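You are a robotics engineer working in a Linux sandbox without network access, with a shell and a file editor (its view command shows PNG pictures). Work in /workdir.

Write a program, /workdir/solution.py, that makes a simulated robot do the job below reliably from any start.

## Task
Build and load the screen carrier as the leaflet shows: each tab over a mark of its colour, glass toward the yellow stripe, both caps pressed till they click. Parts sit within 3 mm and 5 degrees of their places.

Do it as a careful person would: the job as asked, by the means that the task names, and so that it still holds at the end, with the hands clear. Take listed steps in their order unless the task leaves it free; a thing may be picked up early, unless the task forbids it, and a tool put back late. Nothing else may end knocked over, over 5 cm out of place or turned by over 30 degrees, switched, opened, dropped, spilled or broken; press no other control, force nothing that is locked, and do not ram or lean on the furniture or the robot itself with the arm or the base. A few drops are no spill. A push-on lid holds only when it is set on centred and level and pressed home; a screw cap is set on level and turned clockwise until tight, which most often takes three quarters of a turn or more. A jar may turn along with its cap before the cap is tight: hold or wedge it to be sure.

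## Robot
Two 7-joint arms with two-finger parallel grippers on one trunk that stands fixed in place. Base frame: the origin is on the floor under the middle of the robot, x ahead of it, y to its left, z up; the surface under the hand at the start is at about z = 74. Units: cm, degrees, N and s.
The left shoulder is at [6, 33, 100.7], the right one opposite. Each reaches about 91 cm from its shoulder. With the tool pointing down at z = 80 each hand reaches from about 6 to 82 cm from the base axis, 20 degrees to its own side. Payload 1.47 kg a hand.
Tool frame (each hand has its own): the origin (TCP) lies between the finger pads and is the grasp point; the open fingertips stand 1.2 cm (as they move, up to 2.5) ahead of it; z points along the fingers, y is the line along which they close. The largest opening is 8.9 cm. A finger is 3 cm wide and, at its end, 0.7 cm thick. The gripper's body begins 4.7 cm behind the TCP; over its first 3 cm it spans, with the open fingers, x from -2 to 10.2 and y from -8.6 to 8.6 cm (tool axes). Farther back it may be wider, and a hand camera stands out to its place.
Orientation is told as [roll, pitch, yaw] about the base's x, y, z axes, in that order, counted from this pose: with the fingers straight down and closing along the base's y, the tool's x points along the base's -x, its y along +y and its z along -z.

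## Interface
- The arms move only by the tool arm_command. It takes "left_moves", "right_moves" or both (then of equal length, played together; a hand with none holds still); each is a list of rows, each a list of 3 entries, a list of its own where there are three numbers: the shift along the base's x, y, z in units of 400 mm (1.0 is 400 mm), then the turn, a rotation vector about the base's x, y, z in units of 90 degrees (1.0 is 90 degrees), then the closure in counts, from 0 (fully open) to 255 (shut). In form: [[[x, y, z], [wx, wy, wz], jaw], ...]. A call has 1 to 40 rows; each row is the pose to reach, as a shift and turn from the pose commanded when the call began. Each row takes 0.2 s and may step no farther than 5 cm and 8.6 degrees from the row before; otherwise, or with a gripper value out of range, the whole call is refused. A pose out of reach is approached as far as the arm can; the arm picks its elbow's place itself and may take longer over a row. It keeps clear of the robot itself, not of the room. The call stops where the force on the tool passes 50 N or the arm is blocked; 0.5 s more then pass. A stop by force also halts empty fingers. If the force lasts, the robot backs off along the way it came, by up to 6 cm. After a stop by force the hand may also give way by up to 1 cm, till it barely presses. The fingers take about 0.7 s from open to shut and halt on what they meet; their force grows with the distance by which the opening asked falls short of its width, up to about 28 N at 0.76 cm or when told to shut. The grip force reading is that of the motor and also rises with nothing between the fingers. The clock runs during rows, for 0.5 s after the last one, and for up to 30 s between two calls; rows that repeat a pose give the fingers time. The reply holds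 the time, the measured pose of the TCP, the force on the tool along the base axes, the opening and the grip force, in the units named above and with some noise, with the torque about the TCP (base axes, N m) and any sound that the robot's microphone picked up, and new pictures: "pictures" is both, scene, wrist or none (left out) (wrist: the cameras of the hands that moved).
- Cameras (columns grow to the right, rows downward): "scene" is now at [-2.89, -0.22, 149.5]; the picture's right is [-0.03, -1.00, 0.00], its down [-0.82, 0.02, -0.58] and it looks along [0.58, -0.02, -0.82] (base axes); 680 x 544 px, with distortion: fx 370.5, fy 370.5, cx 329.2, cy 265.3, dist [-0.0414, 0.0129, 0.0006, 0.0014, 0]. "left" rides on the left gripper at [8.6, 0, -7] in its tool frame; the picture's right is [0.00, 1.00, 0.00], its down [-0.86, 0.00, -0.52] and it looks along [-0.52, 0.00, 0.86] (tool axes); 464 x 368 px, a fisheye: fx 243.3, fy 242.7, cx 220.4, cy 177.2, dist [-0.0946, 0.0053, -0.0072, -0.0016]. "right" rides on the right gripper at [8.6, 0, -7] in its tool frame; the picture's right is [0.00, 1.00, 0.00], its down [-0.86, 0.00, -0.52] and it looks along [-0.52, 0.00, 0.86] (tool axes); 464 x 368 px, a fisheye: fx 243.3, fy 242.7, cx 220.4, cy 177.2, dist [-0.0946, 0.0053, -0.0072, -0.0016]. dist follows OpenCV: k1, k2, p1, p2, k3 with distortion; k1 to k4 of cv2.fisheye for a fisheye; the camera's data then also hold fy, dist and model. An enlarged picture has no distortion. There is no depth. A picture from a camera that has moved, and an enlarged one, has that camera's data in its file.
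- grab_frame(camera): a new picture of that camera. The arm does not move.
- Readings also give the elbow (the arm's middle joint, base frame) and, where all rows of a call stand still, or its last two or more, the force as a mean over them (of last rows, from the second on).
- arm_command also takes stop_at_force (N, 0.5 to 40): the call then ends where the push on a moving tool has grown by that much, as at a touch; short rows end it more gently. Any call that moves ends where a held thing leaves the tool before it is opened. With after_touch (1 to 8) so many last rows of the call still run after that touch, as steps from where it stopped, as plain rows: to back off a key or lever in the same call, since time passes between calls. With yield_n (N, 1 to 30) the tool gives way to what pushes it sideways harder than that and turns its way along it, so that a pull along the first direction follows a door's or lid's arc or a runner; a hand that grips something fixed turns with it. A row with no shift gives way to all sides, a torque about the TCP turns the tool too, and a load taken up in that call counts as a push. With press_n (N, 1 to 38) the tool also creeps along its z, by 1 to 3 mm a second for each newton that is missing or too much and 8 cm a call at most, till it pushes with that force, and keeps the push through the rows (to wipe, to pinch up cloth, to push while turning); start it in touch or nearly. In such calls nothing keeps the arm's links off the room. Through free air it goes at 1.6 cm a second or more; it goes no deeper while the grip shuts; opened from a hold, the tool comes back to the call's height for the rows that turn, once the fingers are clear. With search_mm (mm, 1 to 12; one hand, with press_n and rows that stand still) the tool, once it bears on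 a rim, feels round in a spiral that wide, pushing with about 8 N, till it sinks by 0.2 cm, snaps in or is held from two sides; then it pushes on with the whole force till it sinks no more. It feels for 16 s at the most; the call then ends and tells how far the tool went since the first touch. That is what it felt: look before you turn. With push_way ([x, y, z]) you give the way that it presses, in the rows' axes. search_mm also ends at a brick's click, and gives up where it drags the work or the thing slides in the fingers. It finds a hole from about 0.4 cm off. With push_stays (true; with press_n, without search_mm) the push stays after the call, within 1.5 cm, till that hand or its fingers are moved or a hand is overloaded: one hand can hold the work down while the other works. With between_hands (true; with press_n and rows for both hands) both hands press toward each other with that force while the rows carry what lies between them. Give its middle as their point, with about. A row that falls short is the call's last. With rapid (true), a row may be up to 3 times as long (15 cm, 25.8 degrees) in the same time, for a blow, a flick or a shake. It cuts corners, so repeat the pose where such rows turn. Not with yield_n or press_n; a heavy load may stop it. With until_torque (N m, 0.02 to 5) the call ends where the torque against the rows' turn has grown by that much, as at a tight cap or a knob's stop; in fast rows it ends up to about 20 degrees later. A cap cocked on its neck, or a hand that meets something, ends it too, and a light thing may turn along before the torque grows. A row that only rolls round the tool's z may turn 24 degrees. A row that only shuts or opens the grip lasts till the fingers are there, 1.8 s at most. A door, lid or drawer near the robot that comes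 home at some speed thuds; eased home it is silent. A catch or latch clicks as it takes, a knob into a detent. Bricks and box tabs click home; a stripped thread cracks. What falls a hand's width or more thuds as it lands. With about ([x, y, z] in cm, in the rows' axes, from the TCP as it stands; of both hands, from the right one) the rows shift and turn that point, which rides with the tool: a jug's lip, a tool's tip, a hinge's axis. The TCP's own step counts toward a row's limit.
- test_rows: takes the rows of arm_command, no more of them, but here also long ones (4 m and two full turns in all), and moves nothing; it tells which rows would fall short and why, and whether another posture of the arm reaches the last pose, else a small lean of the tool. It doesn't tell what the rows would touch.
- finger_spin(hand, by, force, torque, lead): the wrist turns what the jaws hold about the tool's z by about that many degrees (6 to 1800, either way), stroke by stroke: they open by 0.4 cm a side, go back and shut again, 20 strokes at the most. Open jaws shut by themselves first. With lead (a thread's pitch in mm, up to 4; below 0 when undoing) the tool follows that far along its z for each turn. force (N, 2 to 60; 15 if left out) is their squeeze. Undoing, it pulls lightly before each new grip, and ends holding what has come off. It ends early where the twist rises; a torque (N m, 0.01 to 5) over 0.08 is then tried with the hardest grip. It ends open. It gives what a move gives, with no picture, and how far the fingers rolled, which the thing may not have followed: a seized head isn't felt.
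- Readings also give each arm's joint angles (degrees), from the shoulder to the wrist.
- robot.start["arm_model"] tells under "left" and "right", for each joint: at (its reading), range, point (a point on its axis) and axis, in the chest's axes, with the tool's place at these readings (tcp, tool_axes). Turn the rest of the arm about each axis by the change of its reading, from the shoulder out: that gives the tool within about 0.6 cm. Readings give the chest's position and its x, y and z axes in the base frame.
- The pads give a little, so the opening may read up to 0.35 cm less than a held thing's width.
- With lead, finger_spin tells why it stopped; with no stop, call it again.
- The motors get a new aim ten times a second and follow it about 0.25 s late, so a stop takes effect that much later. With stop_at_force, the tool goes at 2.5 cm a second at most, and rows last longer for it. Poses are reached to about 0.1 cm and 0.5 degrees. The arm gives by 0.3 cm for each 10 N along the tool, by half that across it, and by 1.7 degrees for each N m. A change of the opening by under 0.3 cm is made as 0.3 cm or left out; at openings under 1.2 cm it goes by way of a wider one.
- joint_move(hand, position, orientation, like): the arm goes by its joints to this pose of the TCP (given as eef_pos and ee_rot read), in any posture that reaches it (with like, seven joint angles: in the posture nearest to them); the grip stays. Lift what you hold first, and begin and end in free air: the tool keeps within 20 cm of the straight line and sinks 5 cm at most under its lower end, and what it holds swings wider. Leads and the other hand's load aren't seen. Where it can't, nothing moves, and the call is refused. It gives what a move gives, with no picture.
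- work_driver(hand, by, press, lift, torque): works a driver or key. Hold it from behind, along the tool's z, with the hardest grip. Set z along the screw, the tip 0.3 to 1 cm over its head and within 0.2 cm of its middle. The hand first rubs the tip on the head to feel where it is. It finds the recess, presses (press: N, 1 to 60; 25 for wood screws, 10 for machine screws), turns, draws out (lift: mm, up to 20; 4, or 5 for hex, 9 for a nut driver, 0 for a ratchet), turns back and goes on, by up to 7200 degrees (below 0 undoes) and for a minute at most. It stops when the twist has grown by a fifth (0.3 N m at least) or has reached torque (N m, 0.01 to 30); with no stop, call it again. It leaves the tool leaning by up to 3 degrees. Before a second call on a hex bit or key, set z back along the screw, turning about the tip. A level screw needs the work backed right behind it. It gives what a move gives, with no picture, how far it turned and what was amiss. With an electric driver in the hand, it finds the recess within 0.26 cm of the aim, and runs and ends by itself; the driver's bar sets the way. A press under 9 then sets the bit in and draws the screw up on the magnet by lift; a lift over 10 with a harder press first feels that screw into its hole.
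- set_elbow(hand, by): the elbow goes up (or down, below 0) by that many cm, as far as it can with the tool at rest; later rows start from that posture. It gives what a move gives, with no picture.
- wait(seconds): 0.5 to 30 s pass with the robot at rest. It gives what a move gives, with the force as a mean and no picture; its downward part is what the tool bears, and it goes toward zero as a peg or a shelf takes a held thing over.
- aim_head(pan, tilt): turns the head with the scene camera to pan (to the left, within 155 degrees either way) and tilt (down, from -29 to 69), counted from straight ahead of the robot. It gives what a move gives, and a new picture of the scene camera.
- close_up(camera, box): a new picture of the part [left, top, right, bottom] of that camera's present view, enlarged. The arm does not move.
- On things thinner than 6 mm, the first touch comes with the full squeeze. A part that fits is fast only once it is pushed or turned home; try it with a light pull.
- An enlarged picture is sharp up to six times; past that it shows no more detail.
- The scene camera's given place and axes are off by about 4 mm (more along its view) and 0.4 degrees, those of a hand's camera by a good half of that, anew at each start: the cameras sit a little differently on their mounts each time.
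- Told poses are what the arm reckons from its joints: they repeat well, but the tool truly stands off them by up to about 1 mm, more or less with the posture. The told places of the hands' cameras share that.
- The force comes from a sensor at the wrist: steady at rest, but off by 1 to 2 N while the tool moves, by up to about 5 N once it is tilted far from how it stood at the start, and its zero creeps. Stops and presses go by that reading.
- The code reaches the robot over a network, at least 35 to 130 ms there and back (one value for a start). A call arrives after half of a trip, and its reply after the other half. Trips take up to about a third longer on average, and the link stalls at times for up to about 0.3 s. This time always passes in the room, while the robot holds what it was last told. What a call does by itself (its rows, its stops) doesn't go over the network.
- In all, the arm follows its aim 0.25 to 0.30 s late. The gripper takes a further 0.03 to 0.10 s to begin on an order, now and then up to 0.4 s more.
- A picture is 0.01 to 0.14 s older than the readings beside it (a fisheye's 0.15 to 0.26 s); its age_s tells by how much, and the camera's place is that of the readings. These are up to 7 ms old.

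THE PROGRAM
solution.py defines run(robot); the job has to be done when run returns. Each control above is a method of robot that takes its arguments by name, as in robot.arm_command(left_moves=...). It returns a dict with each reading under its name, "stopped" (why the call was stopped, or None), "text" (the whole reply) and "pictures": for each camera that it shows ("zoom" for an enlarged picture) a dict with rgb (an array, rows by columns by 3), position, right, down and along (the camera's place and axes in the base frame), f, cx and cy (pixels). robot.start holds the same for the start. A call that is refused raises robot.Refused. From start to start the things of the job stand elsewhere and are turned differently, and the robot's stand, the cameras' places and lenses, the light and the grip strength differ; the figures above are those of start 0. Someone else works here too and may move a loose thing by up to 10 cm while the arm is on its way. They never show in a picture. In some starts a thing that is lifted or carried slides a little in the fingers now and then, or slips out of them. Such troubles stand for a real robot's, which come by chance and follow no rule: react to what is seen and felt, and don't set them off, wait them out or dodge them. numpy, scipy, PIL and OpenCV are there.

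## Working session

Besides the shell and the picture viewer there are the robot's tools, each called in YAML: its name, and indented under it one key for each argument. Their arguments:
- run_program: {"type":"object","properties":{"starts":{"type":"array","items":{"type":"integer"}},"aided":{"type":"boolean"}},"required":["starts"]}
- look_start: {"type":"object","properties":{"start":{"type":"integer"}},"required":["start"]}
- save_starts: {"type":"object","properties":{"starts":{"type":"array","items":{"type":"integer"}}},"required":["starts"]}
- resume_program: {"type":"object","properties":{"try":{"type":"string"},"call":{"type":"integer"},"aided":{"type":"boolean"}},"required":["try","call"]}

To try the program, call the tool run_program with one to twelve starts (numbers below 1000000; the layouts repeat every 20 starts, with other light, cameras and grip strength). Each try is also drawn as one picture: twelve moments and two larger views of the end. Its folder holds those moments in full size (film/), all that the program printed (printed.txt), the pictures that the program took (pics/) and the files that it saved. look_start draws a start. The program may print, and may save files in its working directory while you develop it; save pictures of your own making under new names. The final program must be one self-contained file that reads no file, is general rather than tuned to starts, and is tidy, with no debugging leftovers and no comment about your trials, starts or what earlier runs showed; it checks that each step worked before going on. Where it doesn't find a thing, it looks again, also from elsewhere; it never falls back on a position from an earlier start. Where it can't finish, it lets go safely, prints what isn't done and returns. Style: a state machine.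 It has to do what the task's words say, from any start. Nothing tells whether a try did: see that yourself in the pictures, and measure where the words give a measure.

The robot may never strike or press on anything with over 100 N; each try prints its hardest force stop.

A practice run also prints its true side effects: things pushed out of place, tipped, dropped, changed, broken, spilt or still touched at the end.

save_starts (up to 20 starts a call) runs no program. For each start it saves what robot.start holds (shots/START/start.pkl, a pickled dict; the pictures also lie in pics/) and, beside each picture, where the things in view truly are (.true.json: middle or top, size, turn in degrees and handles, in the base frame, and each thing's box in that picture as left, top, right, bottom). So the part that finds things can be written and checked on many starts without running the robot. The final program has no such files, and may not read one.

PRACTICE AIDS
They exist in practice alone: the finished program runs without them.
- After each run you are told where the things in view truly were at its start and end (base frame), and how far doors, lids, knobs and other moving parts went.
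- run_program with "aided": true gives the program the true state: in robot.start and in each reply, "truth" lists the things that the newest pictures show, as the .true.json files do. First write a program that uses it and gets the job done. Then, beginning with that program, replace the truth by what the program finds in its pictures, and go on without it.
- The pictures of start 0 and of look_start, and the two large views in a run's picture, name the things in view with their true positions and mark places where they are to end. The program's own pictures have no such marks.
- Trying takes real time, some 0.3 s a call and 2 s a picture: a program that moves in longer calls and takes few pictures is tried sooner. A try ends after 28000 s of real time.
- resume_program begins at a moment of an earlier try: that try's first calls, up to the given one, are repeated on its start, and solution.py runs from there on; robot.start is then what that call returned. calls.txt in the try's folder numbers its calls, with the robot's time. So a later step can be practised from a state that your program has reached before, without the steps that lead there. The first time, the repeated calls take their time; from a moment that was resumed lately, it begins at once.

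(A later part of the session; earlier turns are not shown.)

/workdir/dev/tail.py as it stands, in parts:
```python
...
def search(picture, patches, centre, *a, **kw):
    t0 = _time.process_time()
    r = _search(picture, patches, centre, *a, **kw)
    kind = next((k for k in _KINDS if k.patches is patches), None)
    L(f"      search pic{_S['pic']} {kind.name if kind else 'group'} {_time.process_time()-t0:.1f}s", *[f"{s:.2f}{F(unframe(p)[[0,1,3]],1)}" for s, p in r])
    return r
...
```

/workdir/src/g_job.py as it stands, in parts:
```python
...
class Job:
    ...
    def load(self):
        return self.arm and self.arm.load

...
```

View /workdir/view/a.png

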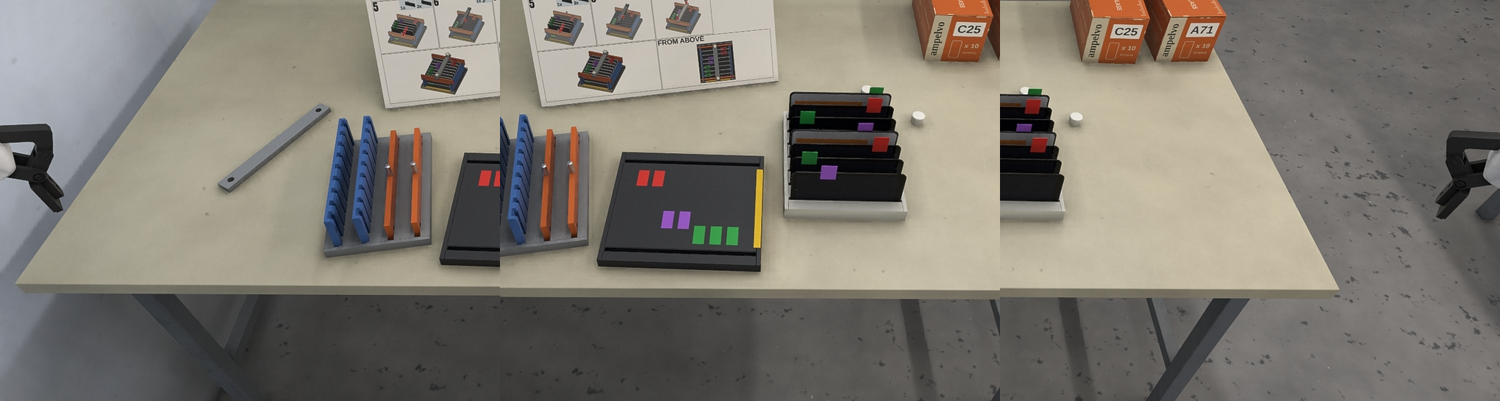

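```bash
cd /workdir; cat src/d_arm.py src/e_plan.py
```

```text
# ---------------------------------------------------------------- arms

SHOULDERS = {"left": np.array([6.0, 33.0, 100.7]), "right": np.array([6.0, -33.0, 100.7])}
UPPER_ARM, FOREARM, FOREARM_BEND = 29.77, 35.11, np.radians(12.75)
WRIST_BACK, WRIST_ASIDE = 24.7, 7.6
STRETCH = 64.2
IMPOSSIBLE = 100.0
FULL_OPENING, SHUT = 8.89, 255
FINGERTIP = 2.5
CAMERA = np.array([8.6, 0.0, -7.0])
CLEAR_HEIGHT = TABLE + 12.6


def posture(hand, tools):
    """With the elbow up: shoulder-to-wrist distance, wrist bend, and wrist roll (0 to 360)."""
    reach, along, across = tools[..., :3, 3] - SHOULDERS[hand], tools[..., :3, 2], tools[..., :3, 0]
    forearm = unit(reach * (1, 1, 0))
    for _ in range(4):
        aside = unit(forearm - along * dot(forearm, along)[..., None])
        span = reach - WRIST_BACK * along - WRIST_ASIDE * aside
        stretch = norm(span)
        cosine = (stretch ** 2 + FOREARM ** 2 - UPPER_ARM ** 2) / (2 * stretch * FOREARM)
        slope = (np.arcsin(span[..., 2] / stretch) - np.arccos(np.clip(cosine, -1, 1)) - FOREARM_BEND)[..., None]
        forearm = np.cos(slope) * unit(span * (1, 1, 0)) + np.sin(slope) * (0, 0, 1)
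    bend = np.degrees(np.arccos(np.clip(dot(forearm, along), -1, 1)))
    roll = np.degrees(np.arctan2(dot(np.cross(aside, across), along), -dot(aside, across))) % 360.0
    return stretch, bend, roll


def strain(hand, tools):
    """How awkward tool poses are for the arm; IMPOSSIBLE or more if it can't take them."""
    stretch, bend, roll = posture(hand, tools)
    room = np.minimum(roll, 360.0 - roll)
    beyond = np.maximum(0.0, np.max([stretch - STRETCH, (18.0 - bend) / 5, (12.0 - room) / 5], axis=0))
    return (np.maximum(0.0, stretch - 63.0) + np.maximum(0.0, 30.0 - bend) / 6
            + (np.maximum(0.0, 45.0 - room) / 18) ** 2 + IMPOSSIBLE * (beyond + (beyond > 0)))


def within_reach(hand, tool, limit=STRETCH):
    """The pose, drawn level toward the shoulder until the arm reaches it."""
    for _ in range(8):
        excess = posture(hand, tool)[0] - limit
        if excess <= 0:
            break
        tool = shifted(tool, unit((SHOULDERS[hand] - tool[:3, 3]) * (1, 1, 0)) * (excess + 0.02))
    return tool


def fingertip(opening):
    """How far the fingertips stand ahead of the tool point."""
    return np.interp(opening, (2.4, 6.8, FULL_OPENING), (FINGERTIP, 1.9, 1.2))


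def finger_boxes(tools, opening):
    """The two fingers, at one or many poses and openings."""
    boxes = []
    for side in (-1, 1):
        tips = tools.copy()
        tips[..., :3, 3] += (tools[..., :3, 1].T * side * opening / 2 + tools[..., :3, 2].T * fingertip(opening)).T
        boxes += [(tips, *box(0.0, side * thickness / 2, low, high, 3.0, thickness))
                  for thickness, low, high in ((0.9, -0.6, -0.3), (1.55, -2.0, -0.6), (2.6, -5.5, -2.0))]
    return boxes


def hand_boxes(tools, opening):
    """Wrist, body, camera, linkage and fingers."""
    return [(tools, *box(0.0, 0.0, -28.0, -14.0, 10.0, 10.0)), (tools, *box(0.0, 0.0, -14.0, -6.5, 8.5, 11.0)),
            (tools, *box(7.7, 0.0, -10.0, -4.7, 7.0, 6.0)), (tools, *box(0.0, 0.0, -8.0, -4.0, 4.0, 15.0)),
            *finger_boxes(tools, opening)]


def gripper_boxes(opening):
    """What the gripper hides from its own camera, as boxes in the tool's frame."""
    half, tip = opening / 2, fingertip(opening)
    boxes = [box(0.0, 0.0, -8.0, -4.6, 8.8, 13.0)]
    for side in (-1, 1):
        boxes += [box(0.0, side * (half + 0.8), tip - 4.3, tip + 0.25, 3.5, 1.75),
                  box(0.0, side * (0.8 * half + 1.5), -5.0, tip - 3.6, 4.0, 0.4 * half + 2.8),
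                  box(0.0, side * 5.0, -5.0, -3.3, 4.0, 7.2)]
    return boxes


def steps(way, pace):
    return [pose for start, end in zip(way, way[1:]) for pose in glide(start, end, pace)]


class Arm:
    """One arm with its gripper and camera. It keeps track of the pose that was last commanded."""

    def __init__(self, link, hand):
        self.link, self.hand = link, hand
        self.jaw = 0
        self.aim = self.pose
        self.load = None    # the part that it holds, with its pose in the tool's frame
        self.camera_correction = np.eye(4)

    def look(self):
        data = self.link.call("grab_frame", camera=self.hand)["pictures"][self.hand]
        gripper = [(self.pose, *each) for each in gripper_boxes(self.opening)]
        return Picture(data, self.camera_correction).behind(gripper)

    def reading(self, name):
        return self.link.readings[f"{self.hand}_{name}"]

    @property
    def pose(self):
        roll, pitch, yaw = self.reading("ee_rot")
        return frame(*self.reading("eef_pos"), yaw, pitch, roll) @ DOWN

    @property
    def opening(self):
        return self.reading("opening")

    @property
    def force(self):
        return np.array(self.reading("wrist_force"))

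    @property
    def twisted(self):
        """Whether the shoulder has turned so far that it will soon be at its end."""
        return max(np.abs(self.reading("joint angles"))[[0, 2]]) > 140.0

    @property
    def roll(self):
        """Of the wrist, from 0 to 360."""
        return 180.0 + self.reading("joint angles")[6] * np.sign(SHOULDERS[self.hand][1])

    def play(self, poses, **options):
        """Sends the poses as rows. Returns why the arm stopped, or None."""
        while poses:
            rows = []
            for tool in poses[:40]:
                turn = Rotation.from_matrix(tool[:3, :3] @ self.aim[:3, :3].T).as_rotvec(degrees=True)
                if np.linalg.norm(turn) > 170.0:
                    break
                shift = tool[:3, 3] - self.aim[:3, 3]
                rows.append([(shift / 40.0).tolist(), (turn / 90.0).tolist(), self.jaw])
            way, poses = [self.aim, *poses[:len(rows)]], poses[len(rows):]
            reply = self.link.call("arm_command", **{f"{self.hand}_moves": rows}, **options)
            self.aim, stopped = way[-1], reply["stopped"]
            if not stopped and "out of reach" in reply["text"] and not self.is_at(self.aim):
                stopped = "out of reach"
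            if stopped and "row's line" in stopped:
                start, end = min(zip(way, way[1:]), key=lambda row: self.error(row[1])[0])
                line = unit((end - start)[:3, 3])
                self.aim = shifted(end, line * ((self.pose - end)[:3, 3] @ line))
            elif stopped or "press_n" in options:
                self.aim = self.pose
            if stopped and "left the tool" in stopped and self.load:
                raise Dropped
            if stopped:
                return stopped
        return None

    def set_jaw(self, opening):
        self.jaw = int(round(SHUT * (1 - min(opening, FULL_OPENING) / FULL_OPENING)))

    def grip(self, opening, by=(0.0, 0.0, 0.0)):
        """Sets the opening (0 squeezes), with a small shift of the tool if asked."""
        self.set_jaw(opening)
        self.play([shifted(self.aim, by)] * 2)

    def pinches(self, span, slack=0.16):
        """Whether the fingers have stopped on something of that width."""
        return -0.24 - 0.03 * span < self.opening - span < slack

    def move(self, *waypoints, pace=3.0, rest=1, **options):
        poses = steps([self.aim, *waypoints], pace)
        return self.play(poses + poses[-1:] * rest, **options)

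    def feel(self, *waypoints, force, pace=0.5):
        """Moves slowly through the poses. Tells whether it met that force on the way."""
        return self.move(*waypoints, pace=pace, rest=0, stop_at_force=force) is not None

    def error(self, tool):
        """Distance and angle from the measured pose to this one."""
        turn = Rotation.from_matrix(tool[:3, :3] @ self.pose[:3, :3].T).magnitude()
        return np.linalg.norm(tool[:3, 3] - self.pose[:3, 3]), np.degrees(turn)

    def is_at(self, tool):
        apart, angle = self.error(tool)
        return apart < 0.5 and angle < 2.0

    def settle(self, tool):
        """Trims the pose in free air. Moves go by steps of 0.1 cm and 0.5 degrees, so less is left."""
        shift = (tool - self.pose)[:3, 3]
        turn = Rotation.from_matrix(tool[:3, :3] @ self.pose[:3, :3].T).as_rotvec(degrees=True)
        shift, turn = shift * (np.abs(shift) > 0.07), turn * (np.abs(turn) > 0.35)
        if shift.any() or turn.any():
            trimmed = shifted(self.aim, shift)
            trimmed[:3, :3] = Rotation.from_rotvec(turn, degrees=True).as_matrix() @ trimmed[:3, :3]
            self.move(trimmed, rest=0)
        self.aim = tool

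    def lifted(self, tool, clear, limit=STRETCH):
        """The pose, raised till the hand and its load are over that height, and within reach."""
        boxes = hand_boxes(tool, 0.0) + (boxes_of([self.load], tool) if self.load else [])
        return within_reach(self.hand, raised(tool, max(0.0, clear - corners_of(boxes)[:, 2].min())), limit)

    def route(self, tool, clear):
        """Up, across and down to the pose, with the wrist rolling the way that it has room for."""
        up, over = self.lifted(self.aim, clear), self.lifted(tool, clear)
        rolls = np.unwrap([self.roll, *posture(self.hand, np.array(glide(up, over, 3.0)))[2]], period=360.0)
        across = [self.lifted(pose, clear, STRETCH + 0.3) for pose in glide(up, over, 3.0, rolls[-1] // 360)]
        return glide(self.aim, up, 3.0) + steps([up, *across], 4.5) + glide(over, tool, 3.0)

    def travel(self, tool, opening=None, clear=CLEAR_HEIGHT):
        """Goes to the pose, over everything on the table."""
        if opening is not None:
            self.set_jaw(opening)
        if abs(self.reading("joint angles")[2]) > 40.0 and not self.load:
            self.link.call("set_elbow", hand=self.hand, by=20.0)
        for attempt in range(3):
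            near = distance(tool, self.pose) < 1.5 and self.error(tool)[1] < 5.0
            poses = glide(self.aim, tool, 3.0) if near else self.route(tool, clear + 3.0 * attempt)
            stopped = self.play(poses + poses[-1:] * 2)
            if self.is_at(tool) and (attempt or not self.twisted):
                return
            self.aim = self.pose
            if self.twisted or attempt and stopped == "out of reach":
                self.unwind(self.lifted(tool, clear + 8.0))
        raise Trouble(f"the {self.hand} arm does not get to where it is needed")

    def unwind(self, tool):
        """Takes a fresh posture at this pose, going by the joints."""
        self.move(within_reach(self.hand, raised(self.aim, max(0.0, tool[2, 3] - self.aim[2, 3]))))
        x, y, z, yaw, pitch, roll = unframe(tool @ DOWN).tolist()
        side = 1.0 if self.hand == "left" else -1.0
        _, bend, wrist = posture(self.hand, tool)
        like = [-side * bearing(tool[:3, 3] - SHOULDERS[self.hand]), 20.0, 0.0, 100.0, 0.0, bend,
                side * (wrist - 180.0)]
        try:
            self.link.call("joint_move", hand=self.hand, position=[x, y, z],
                           orientation=[roll, pitch, yaw], like=[float(v) for v in like])
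        except self.link.robot.Refused:
            pass
        self.aim = self.pose

    def park(self, clear=CLEAR_HEIGHT):
        side = np.sign(SHOULDERS[self.hand][1])
        place = frame(36.0, 57.0 * side, 102.0, 180.0 + 40.0 * side) @ DOWN
        if distance(self.pose, place) > 1.0:
            self.travel(self.lifted(place, clear), clear=clear)


class Link:
    """The connection to the robot, with its newest readings and the sounds that it has heard."""

    def __init__(self, robot):
        self.robot = robot
        self.readings = dict(robot.start)
        self.sounds = []

    def call(self, control, **arguments):
        reply = getattr(self.robot, control)(**arguments)
        self.readings.update(reply)
        self.sounds += re.findall(r"\w+", " ".join(re.findall(r"heard:(.*)", reply["text"])))
        return reply


# ---------------------------------------------------------------- choosing grips

HOVER = 0.8
LONGEST_DRAG = 4.2


def grip_pose(offset, depth, yaw, tilt):
    """The tool's pose in a part's frame, with the fingers' lowest corner that deep."""
    tips = frame(offset, 0.0, 1.5 * abs(np.sin(np.radians(tilt))) - depth, yaw, tilt)
    return tips @ frame(z=FINGERTIP) @ DOWN


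def crowding(tools, opening, obstacles):
    """For each tool pose, a cost for coming near the obstacles, and a high one for meeting them."""
    hand = hand_boxes(tools, opening)
    return overlap(hand, obstacles, 0.8) + 15 * overlap(hand, obstacles, 0.1)


def tab_clash(tools, screens):
    """For each tool pose, how far the fingers would get into the margin beside a screen's tab."""
    worst = np.zeros(tools.shape[:-2])
    for screen, depth in itertools.product(screens, (0.8, -0.7)):
        x, y, _ = np.moveaxis(carry(inverse(screen.pose), tools[..., :3, 3] + depth * tools[..., :3, 2]), -1, 0)
        worst = np.maximum(worst, (3.1 - np.abs(x - screen.kind.tab)) * (np.abs(y) < 3.6))
    return worst


@dataclass
class Plan:
    cost: float
    hand: str
    grip: np.ndarray        # the tool in the frame of the part where it waits
    seat_grip: np.ndarray   # the tool in the frame of the part's seat
    depth: float


def plan_transfer(kind, source, target, obstacles=(), screens=()):
    """The easiest way to take a part from one pose to the other without changing the grip."""
    holds = np.array([grip_pose(offset, kind.depth, yaw, tilt) for offset, yaw, tilt in kind.grips])
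    holds = np.array([frame(yaw=turn) for turn in kind.turns])[:, None] @ holds
    awkward = np.array([0.035 * tilt + 0.2 * abs(offset) + 0.3 * (offset * np.cos(np.radians(yaw)) > 0)
                        for offset, yaw, tilt in kind.grips])
    taking, setting = source @ holds, target @ holds
    crowded = crowding(taking, kind.openings[0], obstacles)
    screens = [*screens, Part(kind, source)] if kind.is_screen else []
    plans = []
    for hand in SHOULDERS:
        take = crowded + 10 * tab_clash(taking, screens) ** 2 + np.maximum(
            strain(hand, taking), strain(hand, raised(taking, 2.0)))
        put = 10 * tab_clash(setting, screens) ** 2 + np.maximum(
            strain(hand, setting), strain(hand, raised(setting, kind.entry + HOVER)))
        if kind is BAR:
            put[1:] = np.inf    # the fingers must come down on the side that has no tall tabs
        across = SHOULDERS[hand][1] * (source - target)[1, 3] < 0
        costs = take.min(axis=0) + put.min(axis=0) + awkward + 0.4 * across
        best = costs.argmin()
        plans.append(Plan(costs[best], hand, holds[take[:, best].argmin(), best],
                          holds[put[:, best].argmin(), best], kind.depth))
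    return min(plans, key=lambda plan: plan.cost)


def plan_kind(sources, targets, things=(), screens=()):
    """Shares parts of one kind out among their seats. Returns (part, seat, plan) for each."""
    obstacles = {source: boxes_of(thing for thing in things if thing is not source) for source in sources}
    plans = [[plan_transfer(source.kind, source.pose, target.pose, obstacles[source], screens) for source in sources]
             for target in targets]
    pairs = zip(*linear_sum_assignment([[plan.cost for plan in row] for row in plans]))
    return [(sources[j], targets[i], plans[i][j]) for i, j in pairs]


def cost_of_job(base, loose, steps):
    total = 0.0
    for kind in {part.kind for part in loose}:
        seats = [Part(kind, base @ step.pose) for step in steps if step.kind is kind]
        total += sum(plan.cost for *_, plan in plan_kind([part for part in loose if part.kind is kind], seats))
    return total


def plan_view(hand, eye, place, now, obstacles):
    """The easiest tool pose that has the hand's camera near the eye and the place well in view."""
    out = bearing(place - SHOULDERS[hand])
    tools = np.array([frame(*(eye - back * direction(out)), out, -tilt, side) @ frame(yaw=roll) @ DOWN @ frame(*-CAMERA)
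                      for back in (0, 4, 8, 12, 16) for tilt in (0, 15, 30) for side in (-15, 0, 15)
                      for roll in range(60, 301, 30)])
    x, y, z = ((inverse(tools) @ [*place, 1.0])[:, :3] - CAMERA).T
    askew = (np.degrees(np.arctan2(x, z)) + 17.0) ** 2 / 100 + np.degrees(np.arctan2(y, z)) ** 2 / 600
    moved = np.linalg.norm(tools[:, :3, :3] @ CAMERA + tools[:, :3, 3] - eye, axis=1)
    turned = Rotation.from_matrix(tools[:, :3, :3] @ now[:3, :3].T).magnitude()
    costs = strain(hand, tools) + askew + 0.25 * moved + 0.3 * turned + crowding(tools, FULL_OPENING, obstacles)
    return tools[costs.argmin()]


def plan_press(cap, hand, now):
    """The hand and its pose for pressing on the middle of a cap, with the shut fingers' ends or their edge."""
    tools = np.array([frame(*cap[:3, 3], yaw, tilt) @ DOWN @ frame(1.2 * np.sign(tilt), 0.0, -FINGERTIP)
                      for yaw in range(0, 360, 15) for tilt in (0, 10, -10, 20, -20, 30, -30)])
    effort = 8 * (1 + tools[:, 2, 2]) + 0.2 * Rotation.from_matrix(tools[:, :3, :3] @ now[:3, :3].T).magnitude()
    costs = {each: strain(each, tools) + strain(each, raised(tools, 1.5)) + effort + (each != hand)
             for each in SHOULDERS}
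    hand = min(costs, key=lambda each: costs[each].min())
    return hand, tools[costs[hand].argmin()]


def plan_berth(picture, base, loose, steps):
    """The pose of the base that makes the job easiest: where it stands, or nearer to the robot."""
    def cost(pose):
        return cost_of_job(shifted(pose, (0.7, 0.0, 0.0)), loose, steps)

    options = [(cost(base), base)]
    for lean in (-20, -10, 0, 10, 20):
        way = -direction(wrap(4 * heading(base)) / 4 + lean)
        for length in range(room_to_slide(picture, base, way), 2, -2):
            effort, berth = 3.0 + 0.25 * length + abs(lean) / 30, shifted(base, length * way)
            if effort < min(total for total, _ in options):
                options.append((effort + cost(berth), berth))
    return min(options, key=lambda option: option[0])[1]


def plan_first_panel(panels, steps, base, berth):
    """The panel, seat and plan to begin with. The other panel will find the base in its berth."""
    options = []
    for first, second in itertools.permutations(steps):
        seats = [Part(PANEL, base @ first.pose), Part(PANEL, berth @ second.pose)]
        (panel, _, plan), (_, _, later) = plan_kind(panels, seats)
        options.append((plan.cost + later.cost, panel, first, plan))
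    return min(options, key=lambda option: option[0])[1:]


def plan_drag(holder, screens):
    """The shift of the holder that brings its farthest screen within reach; it may be none."""
    def excess(lift):
        return max(min(posture(hand, raised(screen.pose @ grip_pose(0.0, screen.kind.depth, 0, 0), lift))[0]
                       for hand in SHOULDERS) for screen in screens) - STRETCH

    length = min(LONGEST_DRAG, excess(9.2) + 1.0) * (excess(2.0) > -0.8)
    return -np.sign(holder[0, 1]) * holder[:3, 1] * length


def plan_drag_grip(screens):
    """The nearest screen, and a deep grip on its middle."""
    screen = min(screens, key=lambda screen: screen.pose[0, 3])
    holds = [grip_pose(0.0, 3.5, yaw, 0) for yaw in (0, 180)]
    plans = [Plan(strain(hand, screen.pose @ hold), hand, hold, hold, 3.5) for hand in SHOULDERS for hold in holds]
    return screen, min(plans, key=lambda plan: plan.cost)


def room_to_slide(picture, base, way):
    """How far the base can slide this way before it meets something or the table's edge."""
    length, width, _ = BASE_SIZE
    rim = carry(base, outline(rectangle(0, 0, 0, length + 0.6, width + 0.6), "any", spacing=1.0)[:, :3])
    for step in range(1, 25):
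        points = rim + step * way
        outside = np.any(np.abs(carry(inverse(base), points)[:, :2]) > BASE_SIZE[:2] / 2 + 1.2, axis=1)
        outside &= (points - base[:3, 3]) @ way > 0
        if np.sum(lookup(picture.tint("table"), picture.project(points)[None])[0, outside] < 0.3) > 1:
            return step - 1
    return 24


def slanted(seat, kind, spacing, steps):
    """Poses over a seat, each by a shift along the part and the lifts of two points at its foot."""
    height = kind.size[2]
    return [seat @ frame(shift, 0.0, (front + back) / 2 - height, pitch=np.degrees((back - front) / spacing))
            @ frame(z=height) for shift, front, back in steps]


def panel_way(seat):
    """A panel's front end goes into the groove first, and along it to its end."""
    return slanted(seat, PANEL, PANEL.size[0], [(-0.4, 1.8, 2.6), (-0.4, 0.55, 1.45), (0.2, 0.55, 1.45),
                                                (0.2, 0.55, 0.55), (0, 0.4, 0.4), (0, 0, 0)])


def rail_way(seat, front, back):
    """A rail's way onto two panels whose tops stand off their places by so much along it.

    Its front notch takes one panel and pushes it over, till the other notch is above the second.
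    """
    return slanted(seat, RAIL, 2 * GROOVE, [(front, 2.0, 3.0), (front, 0.75, 1.75), (back, 0.75, 1.75),
                                            (back, 0.75, 0.75), (0, 0.7, 0.7), (0, 0, 0)])


def screen_way(seat, kind):
    """A screen's front corner goes into its slot first and up to the wall, which leaves all the play to the other.

    That one wags from side to side as it sinks, so as not to catch in the mouth of its slot.
    """
    length = kind.size[0]
    pivot = seat @ frame(x=length / 2)
    sinking = slanted(seat, kind, length, np.linspace((0.3, 4.5, 5.45), (0.05, 4.5, 4.6), 16))
    return [*slanted(seat, kind, length, [(-0.1, 6.2, 7.2), (-0.1, 4.5, 5.6), (0.3, 4.5, 5.6)]),
            *(pivot @ frame(yaw=0.7 * (-1) ** (k // 2)) @ inverse(pivot) @ pose for k, pose in enumerate(sinking)),
            raised(seat, 4.0), seat]
```

```bash
cd /workdir; cat > dev/t_scores.py <<'E'
import re,glob,collections,numpy as np
S=collections.defaultdict(list)
for f in sorted(glob.glob('runs/0[4-7]*/log.txt')):
    seen=set()
    for l in open(f):
        m=re.search(r'search pic(\d+) (cross rail|side panel|keeper bar|cap) [\d.]+s (.*)',l)
        if l.startswith('STATE 0'): break
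        if m:
            c=[(float(a),*map(float,b.split())) for a,b in re.findall(r'([\d.]+)\[([^\]]*)\]',m.group(3))]
            S[m.group(2)].append((f,c))
for k,v in S.items():
    need=1 if k=='keeper bar' else 2
    print(k,len(v),'fewer',sum(len(c)<need for f,c in v),'more',sum(len(c)>need for f,c in v))
    sc=[x[0] for f,c in v for x in c[:need]]
    print('  scores',np.percentile(sc,[0,5,25,50,100]))
    d=[min(np.hypot(x[1]-6,x[2]-s) for s in(33,-33)) for f,c in v for x in c[:need]]
    print('  dist',np.percentile(d,[0,50,95,99,100]))
    for f,c in v:
        if len(c)!=need: print('   ',f,c)
E
python3 dev/t_scores.py | cut -c1-200 | head -90; ls shots | head -50 | tr '\n' ' '
```

```text
side panel 105 fewer 5 more 0
  scores [0.6  0.62 0.75 0.78 0.86]
  dist [39.18124551 57.50313035 65.13555097 65.80045593 66.09818454]
    runs/040_start72/log.txt [(0.81, 71.0, 41.4, 178.0)]
    runs/044_start108/log.txt [(0.8, 65.0, 30.6, 164.0)]
    runs/052_start1012/log.txt [(0.8, 71.0, 41.4, 178.0)]
    runs/068_start1092/log.txt [(0.8, 71.6, 41.1, 176.0)]
    runs/069_start1048/log.txt [(0.79, 65.0, 30.6, 166.0)]
cross rail 105 fewer 0 more 77
  scores [0.63 0.64 0.68 0.72 0.83]
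  dist [42.74809937 58.0307677  65.7639719  66.40260397 96.68200453]
    runs/040_start68/log.txt [(0.76, 63.2, 23.7, 164.0), (0.76, 62.3, 20.1, 164.0), (0.57, 99.2, -67.8, 144.0)]
    runs/040_start69/log.txt [(0.74, 60.8, 19.8, 174.0), (0.73, 61.4, 23.7, 174.0), (0.61, 90.8, -63.9, 146.0), (0.56, 90.8, -54.9, 94.0), (0.56, 97.1, -40.2, 168.0), (0.55, 98.3, -63.0, 142.0)]
    runs/040_start72/log.txt [(0.68, 71.0, 34.5, 178.0), (0.68, 71.0, 30.6, 176.0), (0.57, 99.5, -57.3, 148.0)]
    runs/040_start73/log.txt [(0.83, 46.4, 17.7, 12.0), (0.78, 46.7, 13.8, 12.0), (0.59, 98.0, -50.1, 154.0), (0.56, 86.6, -64.8, 162.0), (0.55, 89.0, -60.3, 138.0), (0.55, 86.6, -51.0, 162.0)]
    runs/041_start74/log.txt [(0.66, 65.9, 16.2, 176.0), (0.65, 66.2, 20.1, 176.0), (0.59, 94.4, -67.8, 144.0), (0.57, 96.2, -60.0, 94.0)]
    runs/041_start75/log.txt [(0.74, 54.8, 21.0, 172.0), (0.73, 55.4, 24.9, 172.0), (0.61, 91.1, -63.9, 146.0), (0.56, 91.1, -54.9, 94.0), (0.56, 97.4, -40.2, 168.0)]
    runs/041_start77/log.txt [(0.71, 53.3, 21.9, 178.0), (0.7, 53.0, 25.5, 178.0), (0.58, 85.4, -63.3, 144.0), (0.56, 97.7, -67.5, 176.0), (0.55, 86.0, -54.6, 94.0), (0.55, 91.7, -62.4, 138.0)]
    runs/041_start88/log.txt [(0.76, 63.2, 23.7, 164.0), (0.76, 62.3, 20.1, 164.0), (0.56, 99.5, -67.8, 144.0)]
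    runs/043_start100/log.txt [(0.78, 45.8, 11.1, 2.0), (0.77, 45.8, 15.0, 2.0), (0.57, 94.7, -60.9, 138.0), (0.55, 92.3, -65.7, 162.0)]
    runs/043_start101/log.txt [(0.77, 56.9, 14.7, 2.0), (0.73, 56.9, 10.8, 2.0), (0.56, 90.8, -65.4, 94.0), (0.55, 97.4, -65.7, 162.0)]
    runs/043_start102/log.txt [(0.68, 63.8, 25.2, 176.0), (0.68, 63.8, 29.1, 178.0), (0.63, 95.9, -58.5, 148.0), (0.57, 95.9, -49.5, 94.0)]
    runs/043_start104/log.txt [(0.64, 62.6, 18.3, 174.0), (0.64, 62.0, 14.4, 174.0), (0.55, 90.8, -65.1, 94.0)]
    runs/043_start105/log.txt [(0.77, 58.1, 16.2, 4.0), (0.74, 58.1, 20.1, 4.0), (0.56, 91.1, -60.3, 94.0), (0.55, 97.1, -67.8, 140.0)]
    runs/043_start106/log.txt [(0.74, 50.0, 10.2, 0.0), (0.73, 49.7, 14.1, 2.0), (0.56, 99.5, -65.7, 138.0)]
    runs/043_start107/log.txt [(0.65, 64.7, 26.4, 10.0), (0.64, 64.4, 30.3, 10.0), (0.6, 99.2, -57.3, 148.0)]
    runs/043_start109/log.txt [(0.72, 61.1, 23.7, 174.0), (0.72, 61.1, 20.1, 174.0), (0.6, 90.5, -63.6, 146.0), (0.56, 97.1, -40.2, 168.0), (0.55, 90.8, -54.9, 94.0), (0.55, 96.8, -61.8, 142.0)]
    runs/043_start77/log.txt [(0.72, 53.3, 21.9, 178.0), (0.7, 53.0, 25.5, 178.0), (0.59, 85.7, -63.6, 144.0), (0.56, 99.8, -67.2, 0.0)]
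    runs/044_start108/log.txt [(0.75, 62.3, 20.1, 164.0), (0.74, 63.2, 23.7, 164.0), (0.57, 99.5, -67.8, 144.0)]
    runs/044_start110/log.txt [(0.7, 70.1, 18.3, 176.0), (0.65, 70.4, 22.2, 176.0), (0.56, 99.5, -67.8, 144.0)]
    runs/044_start112/log.txt [(0.7, 71.3, 34.2, 176.0), (0.66, 71.3, 30.6, 176.0), (0.64, 99.8, -57.6, 150.0)]
    runs/044_start113/log.txt [(0.83, 45.8, 17.4, 12.0), (0.8, 46.7, 13.8, 12.0), (0.6, 98.3, -50.7, 154.0), (0.55, 86.6, -65.1, 162.0)]
    runs/044_start114/log.txt [(0.66, 65.9, 16.2, 176.0), (0.64, 65.9, 19.8, 176.0), (0.59, 94.4, -67.8, 144.0), (0.56, 96.2, -60.0, 94.0)]
    runs/044_start115/log.txt [(0.76, 55.1, 24.9, 172.0), (0.72, 54.5, 21.0, 172.0), (0.61, 90.8, -63.6, 146.0), (0.56, 90.8, -54.6, 94.0), (0.55, 97.1, -61.8, 142.0)]
    runs/044_start118/log.txt [(0.71, 59.3, 31.2, 176.0), (0.69, 59.3, 27.3, 174.0), (0.62, 90.8, -58.8, 148.0), (0.59, 96.8, -35.1, 168.0), (0.57, 98.0, -57.0, 146.0)]
    runs/044_start119/log.txt [(0.7, 62.9, 21.6, 170.0), (0.67, 62.6, 18.0, 170.0), (0.59, 94.7, -67.8, 144.0), (0.56, 95.9, -59.7, 94.0)]
    runs/050_start1000/log.txt [(0.77, 46.1, 11.4, 2.0), (0.74, 45.8, 15.0, 2.0), (0.55, 94.7, -60.3, 138.0), (0.55, 92.3, -65.1, 162.0)]
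    runs/050_start1001/log.txt [(0.77, 56.9, 14.7, 2.0), (0.74, 57.2, 11.1, 2.0), (0.56, 90.8, -65.4, 94.0)]
    runs/050_start1002/log.txt [(0.69, 63.8, 25.2, 176.0), (0.67, 63.8, 29.1, 178.0), (0.64, 95.9, -58.2, 148.0)]
    runs/050_start1004/log.txt [(0.66, 62.3, 18.6, 176.0), (0.65, 62.6, 14.4, 178.0), (0.56, 99.8, -60.6, 138.0), (0.55, 97.4, -65.4, 162.0)]
    runs/050_start1005/log.txt [(0.77, 57.8, 20.1, 4.0), (0.75, 57.8, 16.2, 4.0), (0.58, 89.3, -67.5, 142.0), (0.57, 91.1, -60.0, 94.0), (0.55, 97.1, -67.8, 138.0)]
    runs/050_start1007/log.txt [(0.67, 63.8, 30.3, 10.0), (0.66, 64.4, 26.7, 10.0), (0.58, 99.8, -57.6, 148.0)]
    runs/050_start1008/log.txt [(0.75, 62.3, 20.1, 164.0), (0.75, 63.2, 23.7, 164.0), (0.59, 99.5, -67.8, 144.0)]
    runs/050_start1009/log.txt [(0.74, 61.1, 24.0, 174.0), (0.72, 60.8, 20.1, 174.0), (0.61, 90.5, -63.6, 146.0), (0.56, 90.8, -54.6, 94.0), (0.55, 97.4, -40.2, 168.0), (0.55, 96.8, -61.8, 142.0)]
    runs/052_start1010/log.txt [(0.68, 70.1, 18.3, 176.0), (0.65, 70.4, 22.2, 176.0), (0.56, 99.2, -67.8, 144.0)]
    runs/052_start1012/log.txt [(0.69, 70.7, 34.5, 178.0), (0.67, 70.7, 30.6, 176.0), (0.58, 99.2, -57.3, 148.0)]
    runs/052_start1013/log.txt [(0.83, 46.1, 17.7, 12.0), (0.78, 47.0, 14.1, 12.0), (0.59, 98.3, -50.4, 154.0), (0.56, 86.6, -64.8, 162.0), (0.56, 89.0, -60.3, 138.0), (0.55, 86.3, -50.7, 162.0)]
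    runs/052_start1014/log.txt [(0.71, 65.6, 19.8, 176.0), (0.64, 65.9, 16.2, 176.0), (0.57, 95.9, -60.0, 94.0)]
    runs/052_start1015/log.txt [(0.74, 54.8, 21.0, 172.0), (0.73, 55.4, 24.9, 172.0), (0.6, 90.8, -63.6, 146.0), (0.57, 97.4, -40.2, 168.0), (0.56, 91.1, -54.9, 94.0), (0.55, 96.8, -61.8, 142.0)]
    runs/052_start1017/log.txt [(0.71, 53.0, 25.5, 178.0), (0.69, 53.0, 21.6, 178.0), (0.58, 85.7, -63.9, 142.0), (0.57, 99.8, -67.5, 0.0), (0.56, 85.7, -54.9, 94.0)]
    runs/052_start1018/log.txt [(0.7, 59.6, 31.5, 176.0), (0.69, 59.3, 27.6, 176.0), (0.62, 90.5, -58.2, 148.0), (0.58, 97.1, -34.8, 168.0), (0.57, 97.7, -56.4, 146.0)]
    runs/052_start1019/log.txt [(0.71, 62.3, 18.0, 170.0), (0.68, 63.2, 21.9, 170.0), (0.6, 94.1, -67.5, 144.0), (0.56, 95.9, -59.7, 94.0)]
    runs/053_start1020/log.txt [(0.77, 45.8, 15.0, 2.0), (0.76, 46.4, 11.4, 2.0), (0.56, 94.4, -60.6, 138.0), (0.56, 99.8, -57.3, 102.0), (0.56, 92.3, -65.4, 162.0)]
    runs/053_start1021/log.txt [(0.74, 57.2, 15.0, 2.0), (0.73, 57.2, 11.1, 2.0), (0.57, 90.8, -65.1, 94.0)]
    runs/053_start1022/log.txt [(0.67, 63.8, 25.2, 176.0), (0.66, 64.1, 29.1, 176.0), (0.65, 95.6, -58.5, 148.0), (0.57, 95.9, -49.5, 94.0)]
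    runs/053_start1025/log.txt [(0.8, 57.8, 19.8, 4.0), (0.79, 58.4, 16.2, 4.0), (0.56, 89.3, -67.8, 142.0), (0.56, 90.8, -60.0, 94.0)]
    runs/053_start1026/log.txt [(0.76, 50.0, 10.2, 0.0), (0.74, 49.7, 14.1, 2.0), (0.55, 99.5, -65.7, 138.0)]
    runs/053_start1027/log.txt [(0.65, 64.7, 26.4, 10.0), (0.64, 64.1, 30.3, 8.0), (0.6, 99.8, -57.6, 148.0)]
    runs/053_start1029/log.txt [(0.74, 60.8, 20.1, 174.0), (0.72, 61.4, 24.0, 174.0), (0.58, 90.8, -63.9, 146.0), (0.58, 98.3, -63.0, 142.0)]
    runs/055_start1032/log.txt [(0.69, 71.0, 34.2, 176.0), (0.68, 71.0, 30.6, 176.0), (0.6, 99.5, -57.6, 150.0)]
    runs/055_start1033/log.txt [(0.81, 46.1, 17.7, 12.0), (0.78, 46.7, 14.1, 12.0), (0.61, 98.9, -50.7, 152.0)]
    runs/055_start1034/log.txt [(0.69, 65.9, 20.1, 176.0), (0.65, 65.9, 16.5, 176.0), (0.61, 94.7, -67.8, 144.0), (0.56, 96.2, -60.0, 94.0)]
    runs/055_start1035/log.txt [(0.75, 55.1, 24.9, 172.0), (0.73, 54.5, 21.0, 172.0), (0.62, 90.8, -63.6, 146.0), (0.57, 96.8, -39.9, 168.0), (0.56, 90.8, -54.6, 94.0), (0.55, 97.1, -61.8, 142.0)]
    runs/055_start1037/log.txt [(0.71, 53.0, 21.6, 178.0), (0.7, 53.0, 25.5, 178.0), (0.61, 99.8, -67.5, 0.0), (0.58, 85.4, -63.6, 142.0), (0.55, 85.7, -54.9, 94.0)]
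    runs/055_start1038/log.txt [(0.7, 59.3, 31.2, 176.0), (0.66, 59.3, 27.6, 176.0), (0.62, 90.5, -58.5, 148.0), (0.59, 97.1, -35.1, 168.0), (0.57, 97.7, -56.7, 146.0)]
    runs/055_start1039/log.txt [(0.7, 62.9, 21.6, 170.0), (0.68, 62.6, 18.0, 170.0), (0.59, 94.4, -67.8, 144.0), (0.56, 95.9, -59.7, 94.0)]
    runs/055_start1040/log.txt [(0.78, 45.8, 15.0, 2.0), (0.75, 46.1, 11.4, 2.0), (0.57, 99.8, -57.3, 102.0), (0.56, 94.4, -60.6, 138.0), (0.56, 92.0, -65.4, 162.0)]
    runs/055_start1041/log.txt [(0.74, 57.2, 11.1, 2.0), (0.72, 57.5, 15.0, 2.0), (0.57, 90.8, -65.1, 94.0)]
    runs/055_start1042/log.txt [(0.7, 64.1, 29.1, 176.0), (0.69, 64.1, 25.2, 176.0), (0.65, 95.9, -58.5, 148.0), (0.56, 95.9, -49.5, 94.0)]
    runs/061_start1044/log.txt [(0.67, 62.0, 14.4, 174.0), (0.65, 62.6, 18.3, 174.0), (0.56, 90.8, -65.4, 94.0)]
    runs/061_start1045/log.txt [(0.77, 57.8, 20.1, 4.0), (0.76, 58.4, 16.5, 4.0), (0.58, 89.3, -67.8, 144.0)]
    runs/061_start1048/log.txt [(0.75, 63.2, 23.7, 164.0), (0.75, 62.3, 20.1, 164.0), (0.6, 99.8, -67.8, 144.0)]
    runs/061_start1049/log.txt [(0.73, 61.4, 24.0, 174.0), (0.72, 61.1, 20.1, 172.0), (0.62, 90.5, -63.6, 146.0), (0.56, 97.4, -40.2, 168.0), (0.56, 90.8, -54.6, 94.0), (0.56, 96.8, -61.8, 142.0)]
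    runs/061_start1052/log.txt [(0.7, 71.3, 34.2, 176.0), (0.69, 71.3, 30.3, 176.0), (0.6, 99.8, -57.9, 148.0)]
    runs/061_start1053/log.txt [(0.82, 45.8, 17.4, 12.0), (0.79, 46.7, 13.8, 12.0), (0.61, 98.0, -50.7, 154.0), (0.55, 93.8, -66.3, 6.0), (0.55, 88.7, -60.6, 138.0), (0.55, 86.3, -51.0, 162.0)]
    runs/061_start1054/log.txt [(0.68, 65.6, 16.2, 176.0), (0.66, 65.9, 20.1, 176.0), (0.61, 94.4, -67.8, 144.0), (0.56, 96.2, -60.0, 94.0)]
    runs/061_start1055/log.txt [(0.75, 55.1, 24.6, 172.0), (0.73, 54.5, 20.7, 172.0), (0.61, 90.8, -63.9, 146.0), (0.56, 90.8, -54.9, 94.0), (0.56, 97.4, -40.5, 168.0)]
    runs/063_start1048/log.txt [(0.75, 63.5, 23.7, 164.0), (0.74, 62.6, 20.1, 164.0), (0.58, 99.5, -67.8, 144.0)]
    runs/063_start1052/log.txt [(0.7, 71.3, 34.2, 176.0), (0.68, 71.3, 30.3, 176.0), (0.6, 99.8, -57.9, 148.0)]
    runs/063_start1054/log.txt [(0.68, 65.6, 16.2, 176.0), (0.67, 65.9, 20.1, 176.0), (0.61, 94.4, -67.8, 144.0), (0.56, 95.9, -59.7, 94.0)]
    runs/066_start1068/log.txt [(0.74, 62.3, 20.1, 164.0), (0.74, 63.5, 24.0, 164.0), (0.58, 99.8, -67.8, 144.0)]
    runs/066_start1072/log.txt [(0.69, 71.0, 34.2, 176.0), (0.66, 71.3, 30.6, 176.0), (0.58, 99.8, -57.6, 150.0)]
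    runs/068_start1088/log.txt [(0.75, 62.3, 20.1, 164.0), (0.75, 63.5, 23.7, 164.0), (0.62, 99.8, -67.8, 146.0)]
    runs/068_start1090/log.txt [(0.65, 70.1, 18.6, 178.0), (0.64, 70.4, 22.2, 176.0), (0.55, 99.5, -67.8, 146.0)]
    runs/068_start1092/log.txt [(0.68, 71.0, 30.3, 176.0), (0.67, 71.3, 34.2, 176.0), (0.57, 99.5, -57.6, 150.0)]
    runs/068_start1094/log.txt [(0.68, 65.9, 20.1, 176.0), (0.68, 65.6, 16.2, 176.0), (0.57, 94.1, -67.8, 142.0), (0.57, 95.6, -60.0, 94.0)]
    runs/069_start1048/log.txt [(0.75, 63.5, 23.7, 164.0), (0.74, 62.3, 20.1, 164.0), (0.59, 99.5, -67.8, 144.0)]
    runs/071_start2007/log.txt [(0.63, 99.5, -57.6, 150.0), (0.63, 65.6, 26.7, 10.0), (0.63, 64.1, 30.3, 10.0)]
keeper bar 106 fewer 0 more 0
  scores [0.97 0.98 0.99 1.01 1.05]
0 1 10 11 12 13 14 15 16 17 18 19 2 3 4 5 6 7 8 9 
```

```bash
cd /workdir; ls shots/7 shots/7/pics; python3 -c "
import json,glob
for f in glob.glob('shots/7/**/*scene*.true.json',recursive=True):
    d=json.load(open(f))
    print(json.dumps(d)[:2500])
"; grep -n "^def search" -A42 src/b_vision.py
```

```text
shots/7:
pics
start.pkl

shots/7/pics:
000_left.json
000_left.png
000_left.true.json
000_right.json
000_right.png
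000_right.true.json
000_scene.json
000_scene.png
000_scene.true.json
{"time_s": 0.0, "things": [{"name": "carrier base", "centre": [60.4, 9.3, 74.8], "size": [21.0, 22.8, 1.6], "yaw": -2.0, "tilt": 0, "foot_top_z": [74.0, 75.6], "box": [252, 316, 340, 380]}, {"name": "ribbed side panel", "centre": [62.9, 37.5, 77.8], "size": [1.1, 21.2, 6.6], "yaw": -81.0, "tilt": 1, "foot_top_z": [74.5, 81.1], "box": [193, 302, 212, 365]}, {"name": "notched cross rail", "centre": [64.1, 30.4, 77.3], "size": [20.0, 0.8, 5.6], "yaw": 9.0, "tilt": 0, "foot_top_z": [74.5, 80.0], "box": [224, 334, 232, 362]}, {"name": "ribbed side panel", "centre": [63.6, 33.8, 77.8], "size": [1.1, 21.2, 6.6], "yaw": -81.0, "tilt": 1, "foot_top_z": [74.5, 81.1], "box": [208, 311, 222, 364]}, {"name": "notched cross rail", "centre": [64.8, 26.6, 77.3], "size": [20.0, 0.8, 5.6], "yaw": 9.0, "tilt": 0, "foot_top_z": [74.5, 80.0], "box": [238, 312, 245, 360]}, {"name": "keeper bar", "centre": [73.9, 52.0, 74.5], "size": [2.4, 22.0, 1.0], "yaw": 61.0, "tilt": 0, "foot_top_z": [74.0, 75.0], "box": [141, 289, 201, 335]}, {"name": "green-tabbed screen", "centre": [72.6, -14.6, 78.9], "size": [16.4, 0.3, 8.7], "yaw": -91.0, "tilt": 0, "foot_top_z": [74.6, 83.3], "box": [352, 295, 401, 313]}, {"name": "green-tabbed screen", "centre": [63.9, -14.4, 78.9], "size": [16.4, 0.3, 8.7], "yaw": -91.0, "tilt": 0, "foot_top_z": [74.6, 83.3], "box": [352, 317, 408, 332]}, {"name": "green-tabbed screen", "centre": [78.4, -14.7, 78.9], "size": [16.4, 0.3, 8.7], "yaw": 89.0, "tilt": 0, "foot_top_z": [74.6, 83.3], "box": [352, 283, 399, 295]}, {"name": "purple-tabbed screen", "centre": [61.0, -14.4, 79.0], "size": [16.4, 0.3, 8.9], "yaw": -91.0, "tilt": 0, "foot_top_z": [74.6, 83.5], "box": [352, 324, 412, 343]}, {"name": "purple-tabbed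 screen", "centre": [69.7, -14.6, 79.0], "size": [16.4, 0.3, 8.9], "yaw": 89.0, "tilt": 0, "foot_top_z": [74.6, 83.5], "box": [352, 302, 405, 320]}, {"name": "red-tabbed screen", "centre": [66.8, -14.5, 79.1], "size": [16.4, 0.3, 9.1], "yaw": -91.0, "tilt": 0, "foot_top_z": [74.6, 83.7], "box": [352, 309, 404, 326]}, {"name": "red-tabbed screen", "centre": [75.5, -14.7, 79.1], "size": [16.4, 0.3, 9.1], "yaw": -91.0, "tilt": 0, "foot_top_z": [74.6, 83.7], "box": [352, 289, 397, 305]}, {"name": "locking cap", "centre": [80.3, -28.7, 74.8], "size": [2.2, 2.2, 1.7], "yaw": -55.0, "tilt": 0, "foot_top_z": [74.0, 75.7]}, {"name": "slotted panel holder", "centre": [63.8, 32.2, 74.7], "size": [15.0, 22.6, 1.5], "yaw": -81.0, "tilt": 0, "foot_top_z": [74.0, 75.5]
134:def search(picture, patches, centre, reach, headings, cell, count=1, apart=(2.0, 2.0), least=0.35):
135-    """The level poses near the centre at which the patches agree best with the picture.
136-
137-    Returns up to count pairs of a score (1 is full agreement) and a pose, the best first.
138-    """
139-    margin = int(max(np.linalg.norm(points[:, :2], axis=1).max() for *_, points in patches) / cell) + 2
140-    nx, ny = (np.broadcast_to(reach, 2) / cell).astype(int)
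141-    grid = np.stack(np.meshgrid(np.arange(-nx - margin, nx + margin + 1),
142-                                np.arange(-ny - margin, ny + margin + 1), [0], indexing="ij"), -1)
143-    grid = grid[:, :, 0] * cell + centre
144-    layers = {}
145-    for height in {point[2] for *_, points in patches for point in points}:
146-        plane = grid + (0, 0, height)
147-        pixels, seen = picture.project(plane), picture.sees(plane)
148-        for tint in {tint for tint, _, points in patches if height in points[:, 2]}:
149-            layer = np.float32((2 * lookup(picture.tint(tint), pixels) - 1) * seen)
150-            layers[tint, height] = cv2.GaussianBlur(layer, (0, 0), 0.6)
151-    best = np.full((2 * nx + 1, 2 * ny + 1), -np.inf, np.float32)
152-    turns = np.zeros_like(best)
153-    for yaw in headings:
154-        score = np.zeros_like(best)
155-        for tint, weight, points in patches:
156-            total = np.zeros_like(best)
157-            cells = np.round(carry(frame(yaw=yaw), points)[:, :2] / cell).astype(int) + margin
158-            for (i, j), height in zip(cells, points[:, 2]):
159-                total += layers[tint, height][i:i + 2 * nx + 1, j:j + 2 * ny + 1]
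160-            score += weight * total
161-        turns[score > best] = yaw
162-        best = np.maximum(best, score)
163-    best = best / sum(abs(weight) * len(points) for _, weight, points in patches)
164-    best += 0.05 * cv2.GaussianBlur(best, (0, 0), 2.0)
165-    places, found = grid[margin:-margin, margin:-margin], []
166-    while len(found) < count and best.max() > least:
167-        peak = np.unravel_index(best.argmax(), best.shape)
168-        found.append((float(best[peak]), frame(*places[peak], turns[peak])))
169-        best[np.all(np.abs(carry(inverse(found[-1][1]), places)[..., :2]) < apart, axis=-1)] = -np.inf
170-    return found
171-
172-
173-def along_lines(picture, pose, length, width, turns):
174-    """The level pose, turned so that its x lies along the long lines that the picture shows round it."""
175-    grid = np.stack(np.meshgrid(np.arange(-length / 2, length / 2, 0.4),
176-                                np.arange(-width / 2, width / 2, 0.05), [0.0]), -1)[:, :, 0]
```

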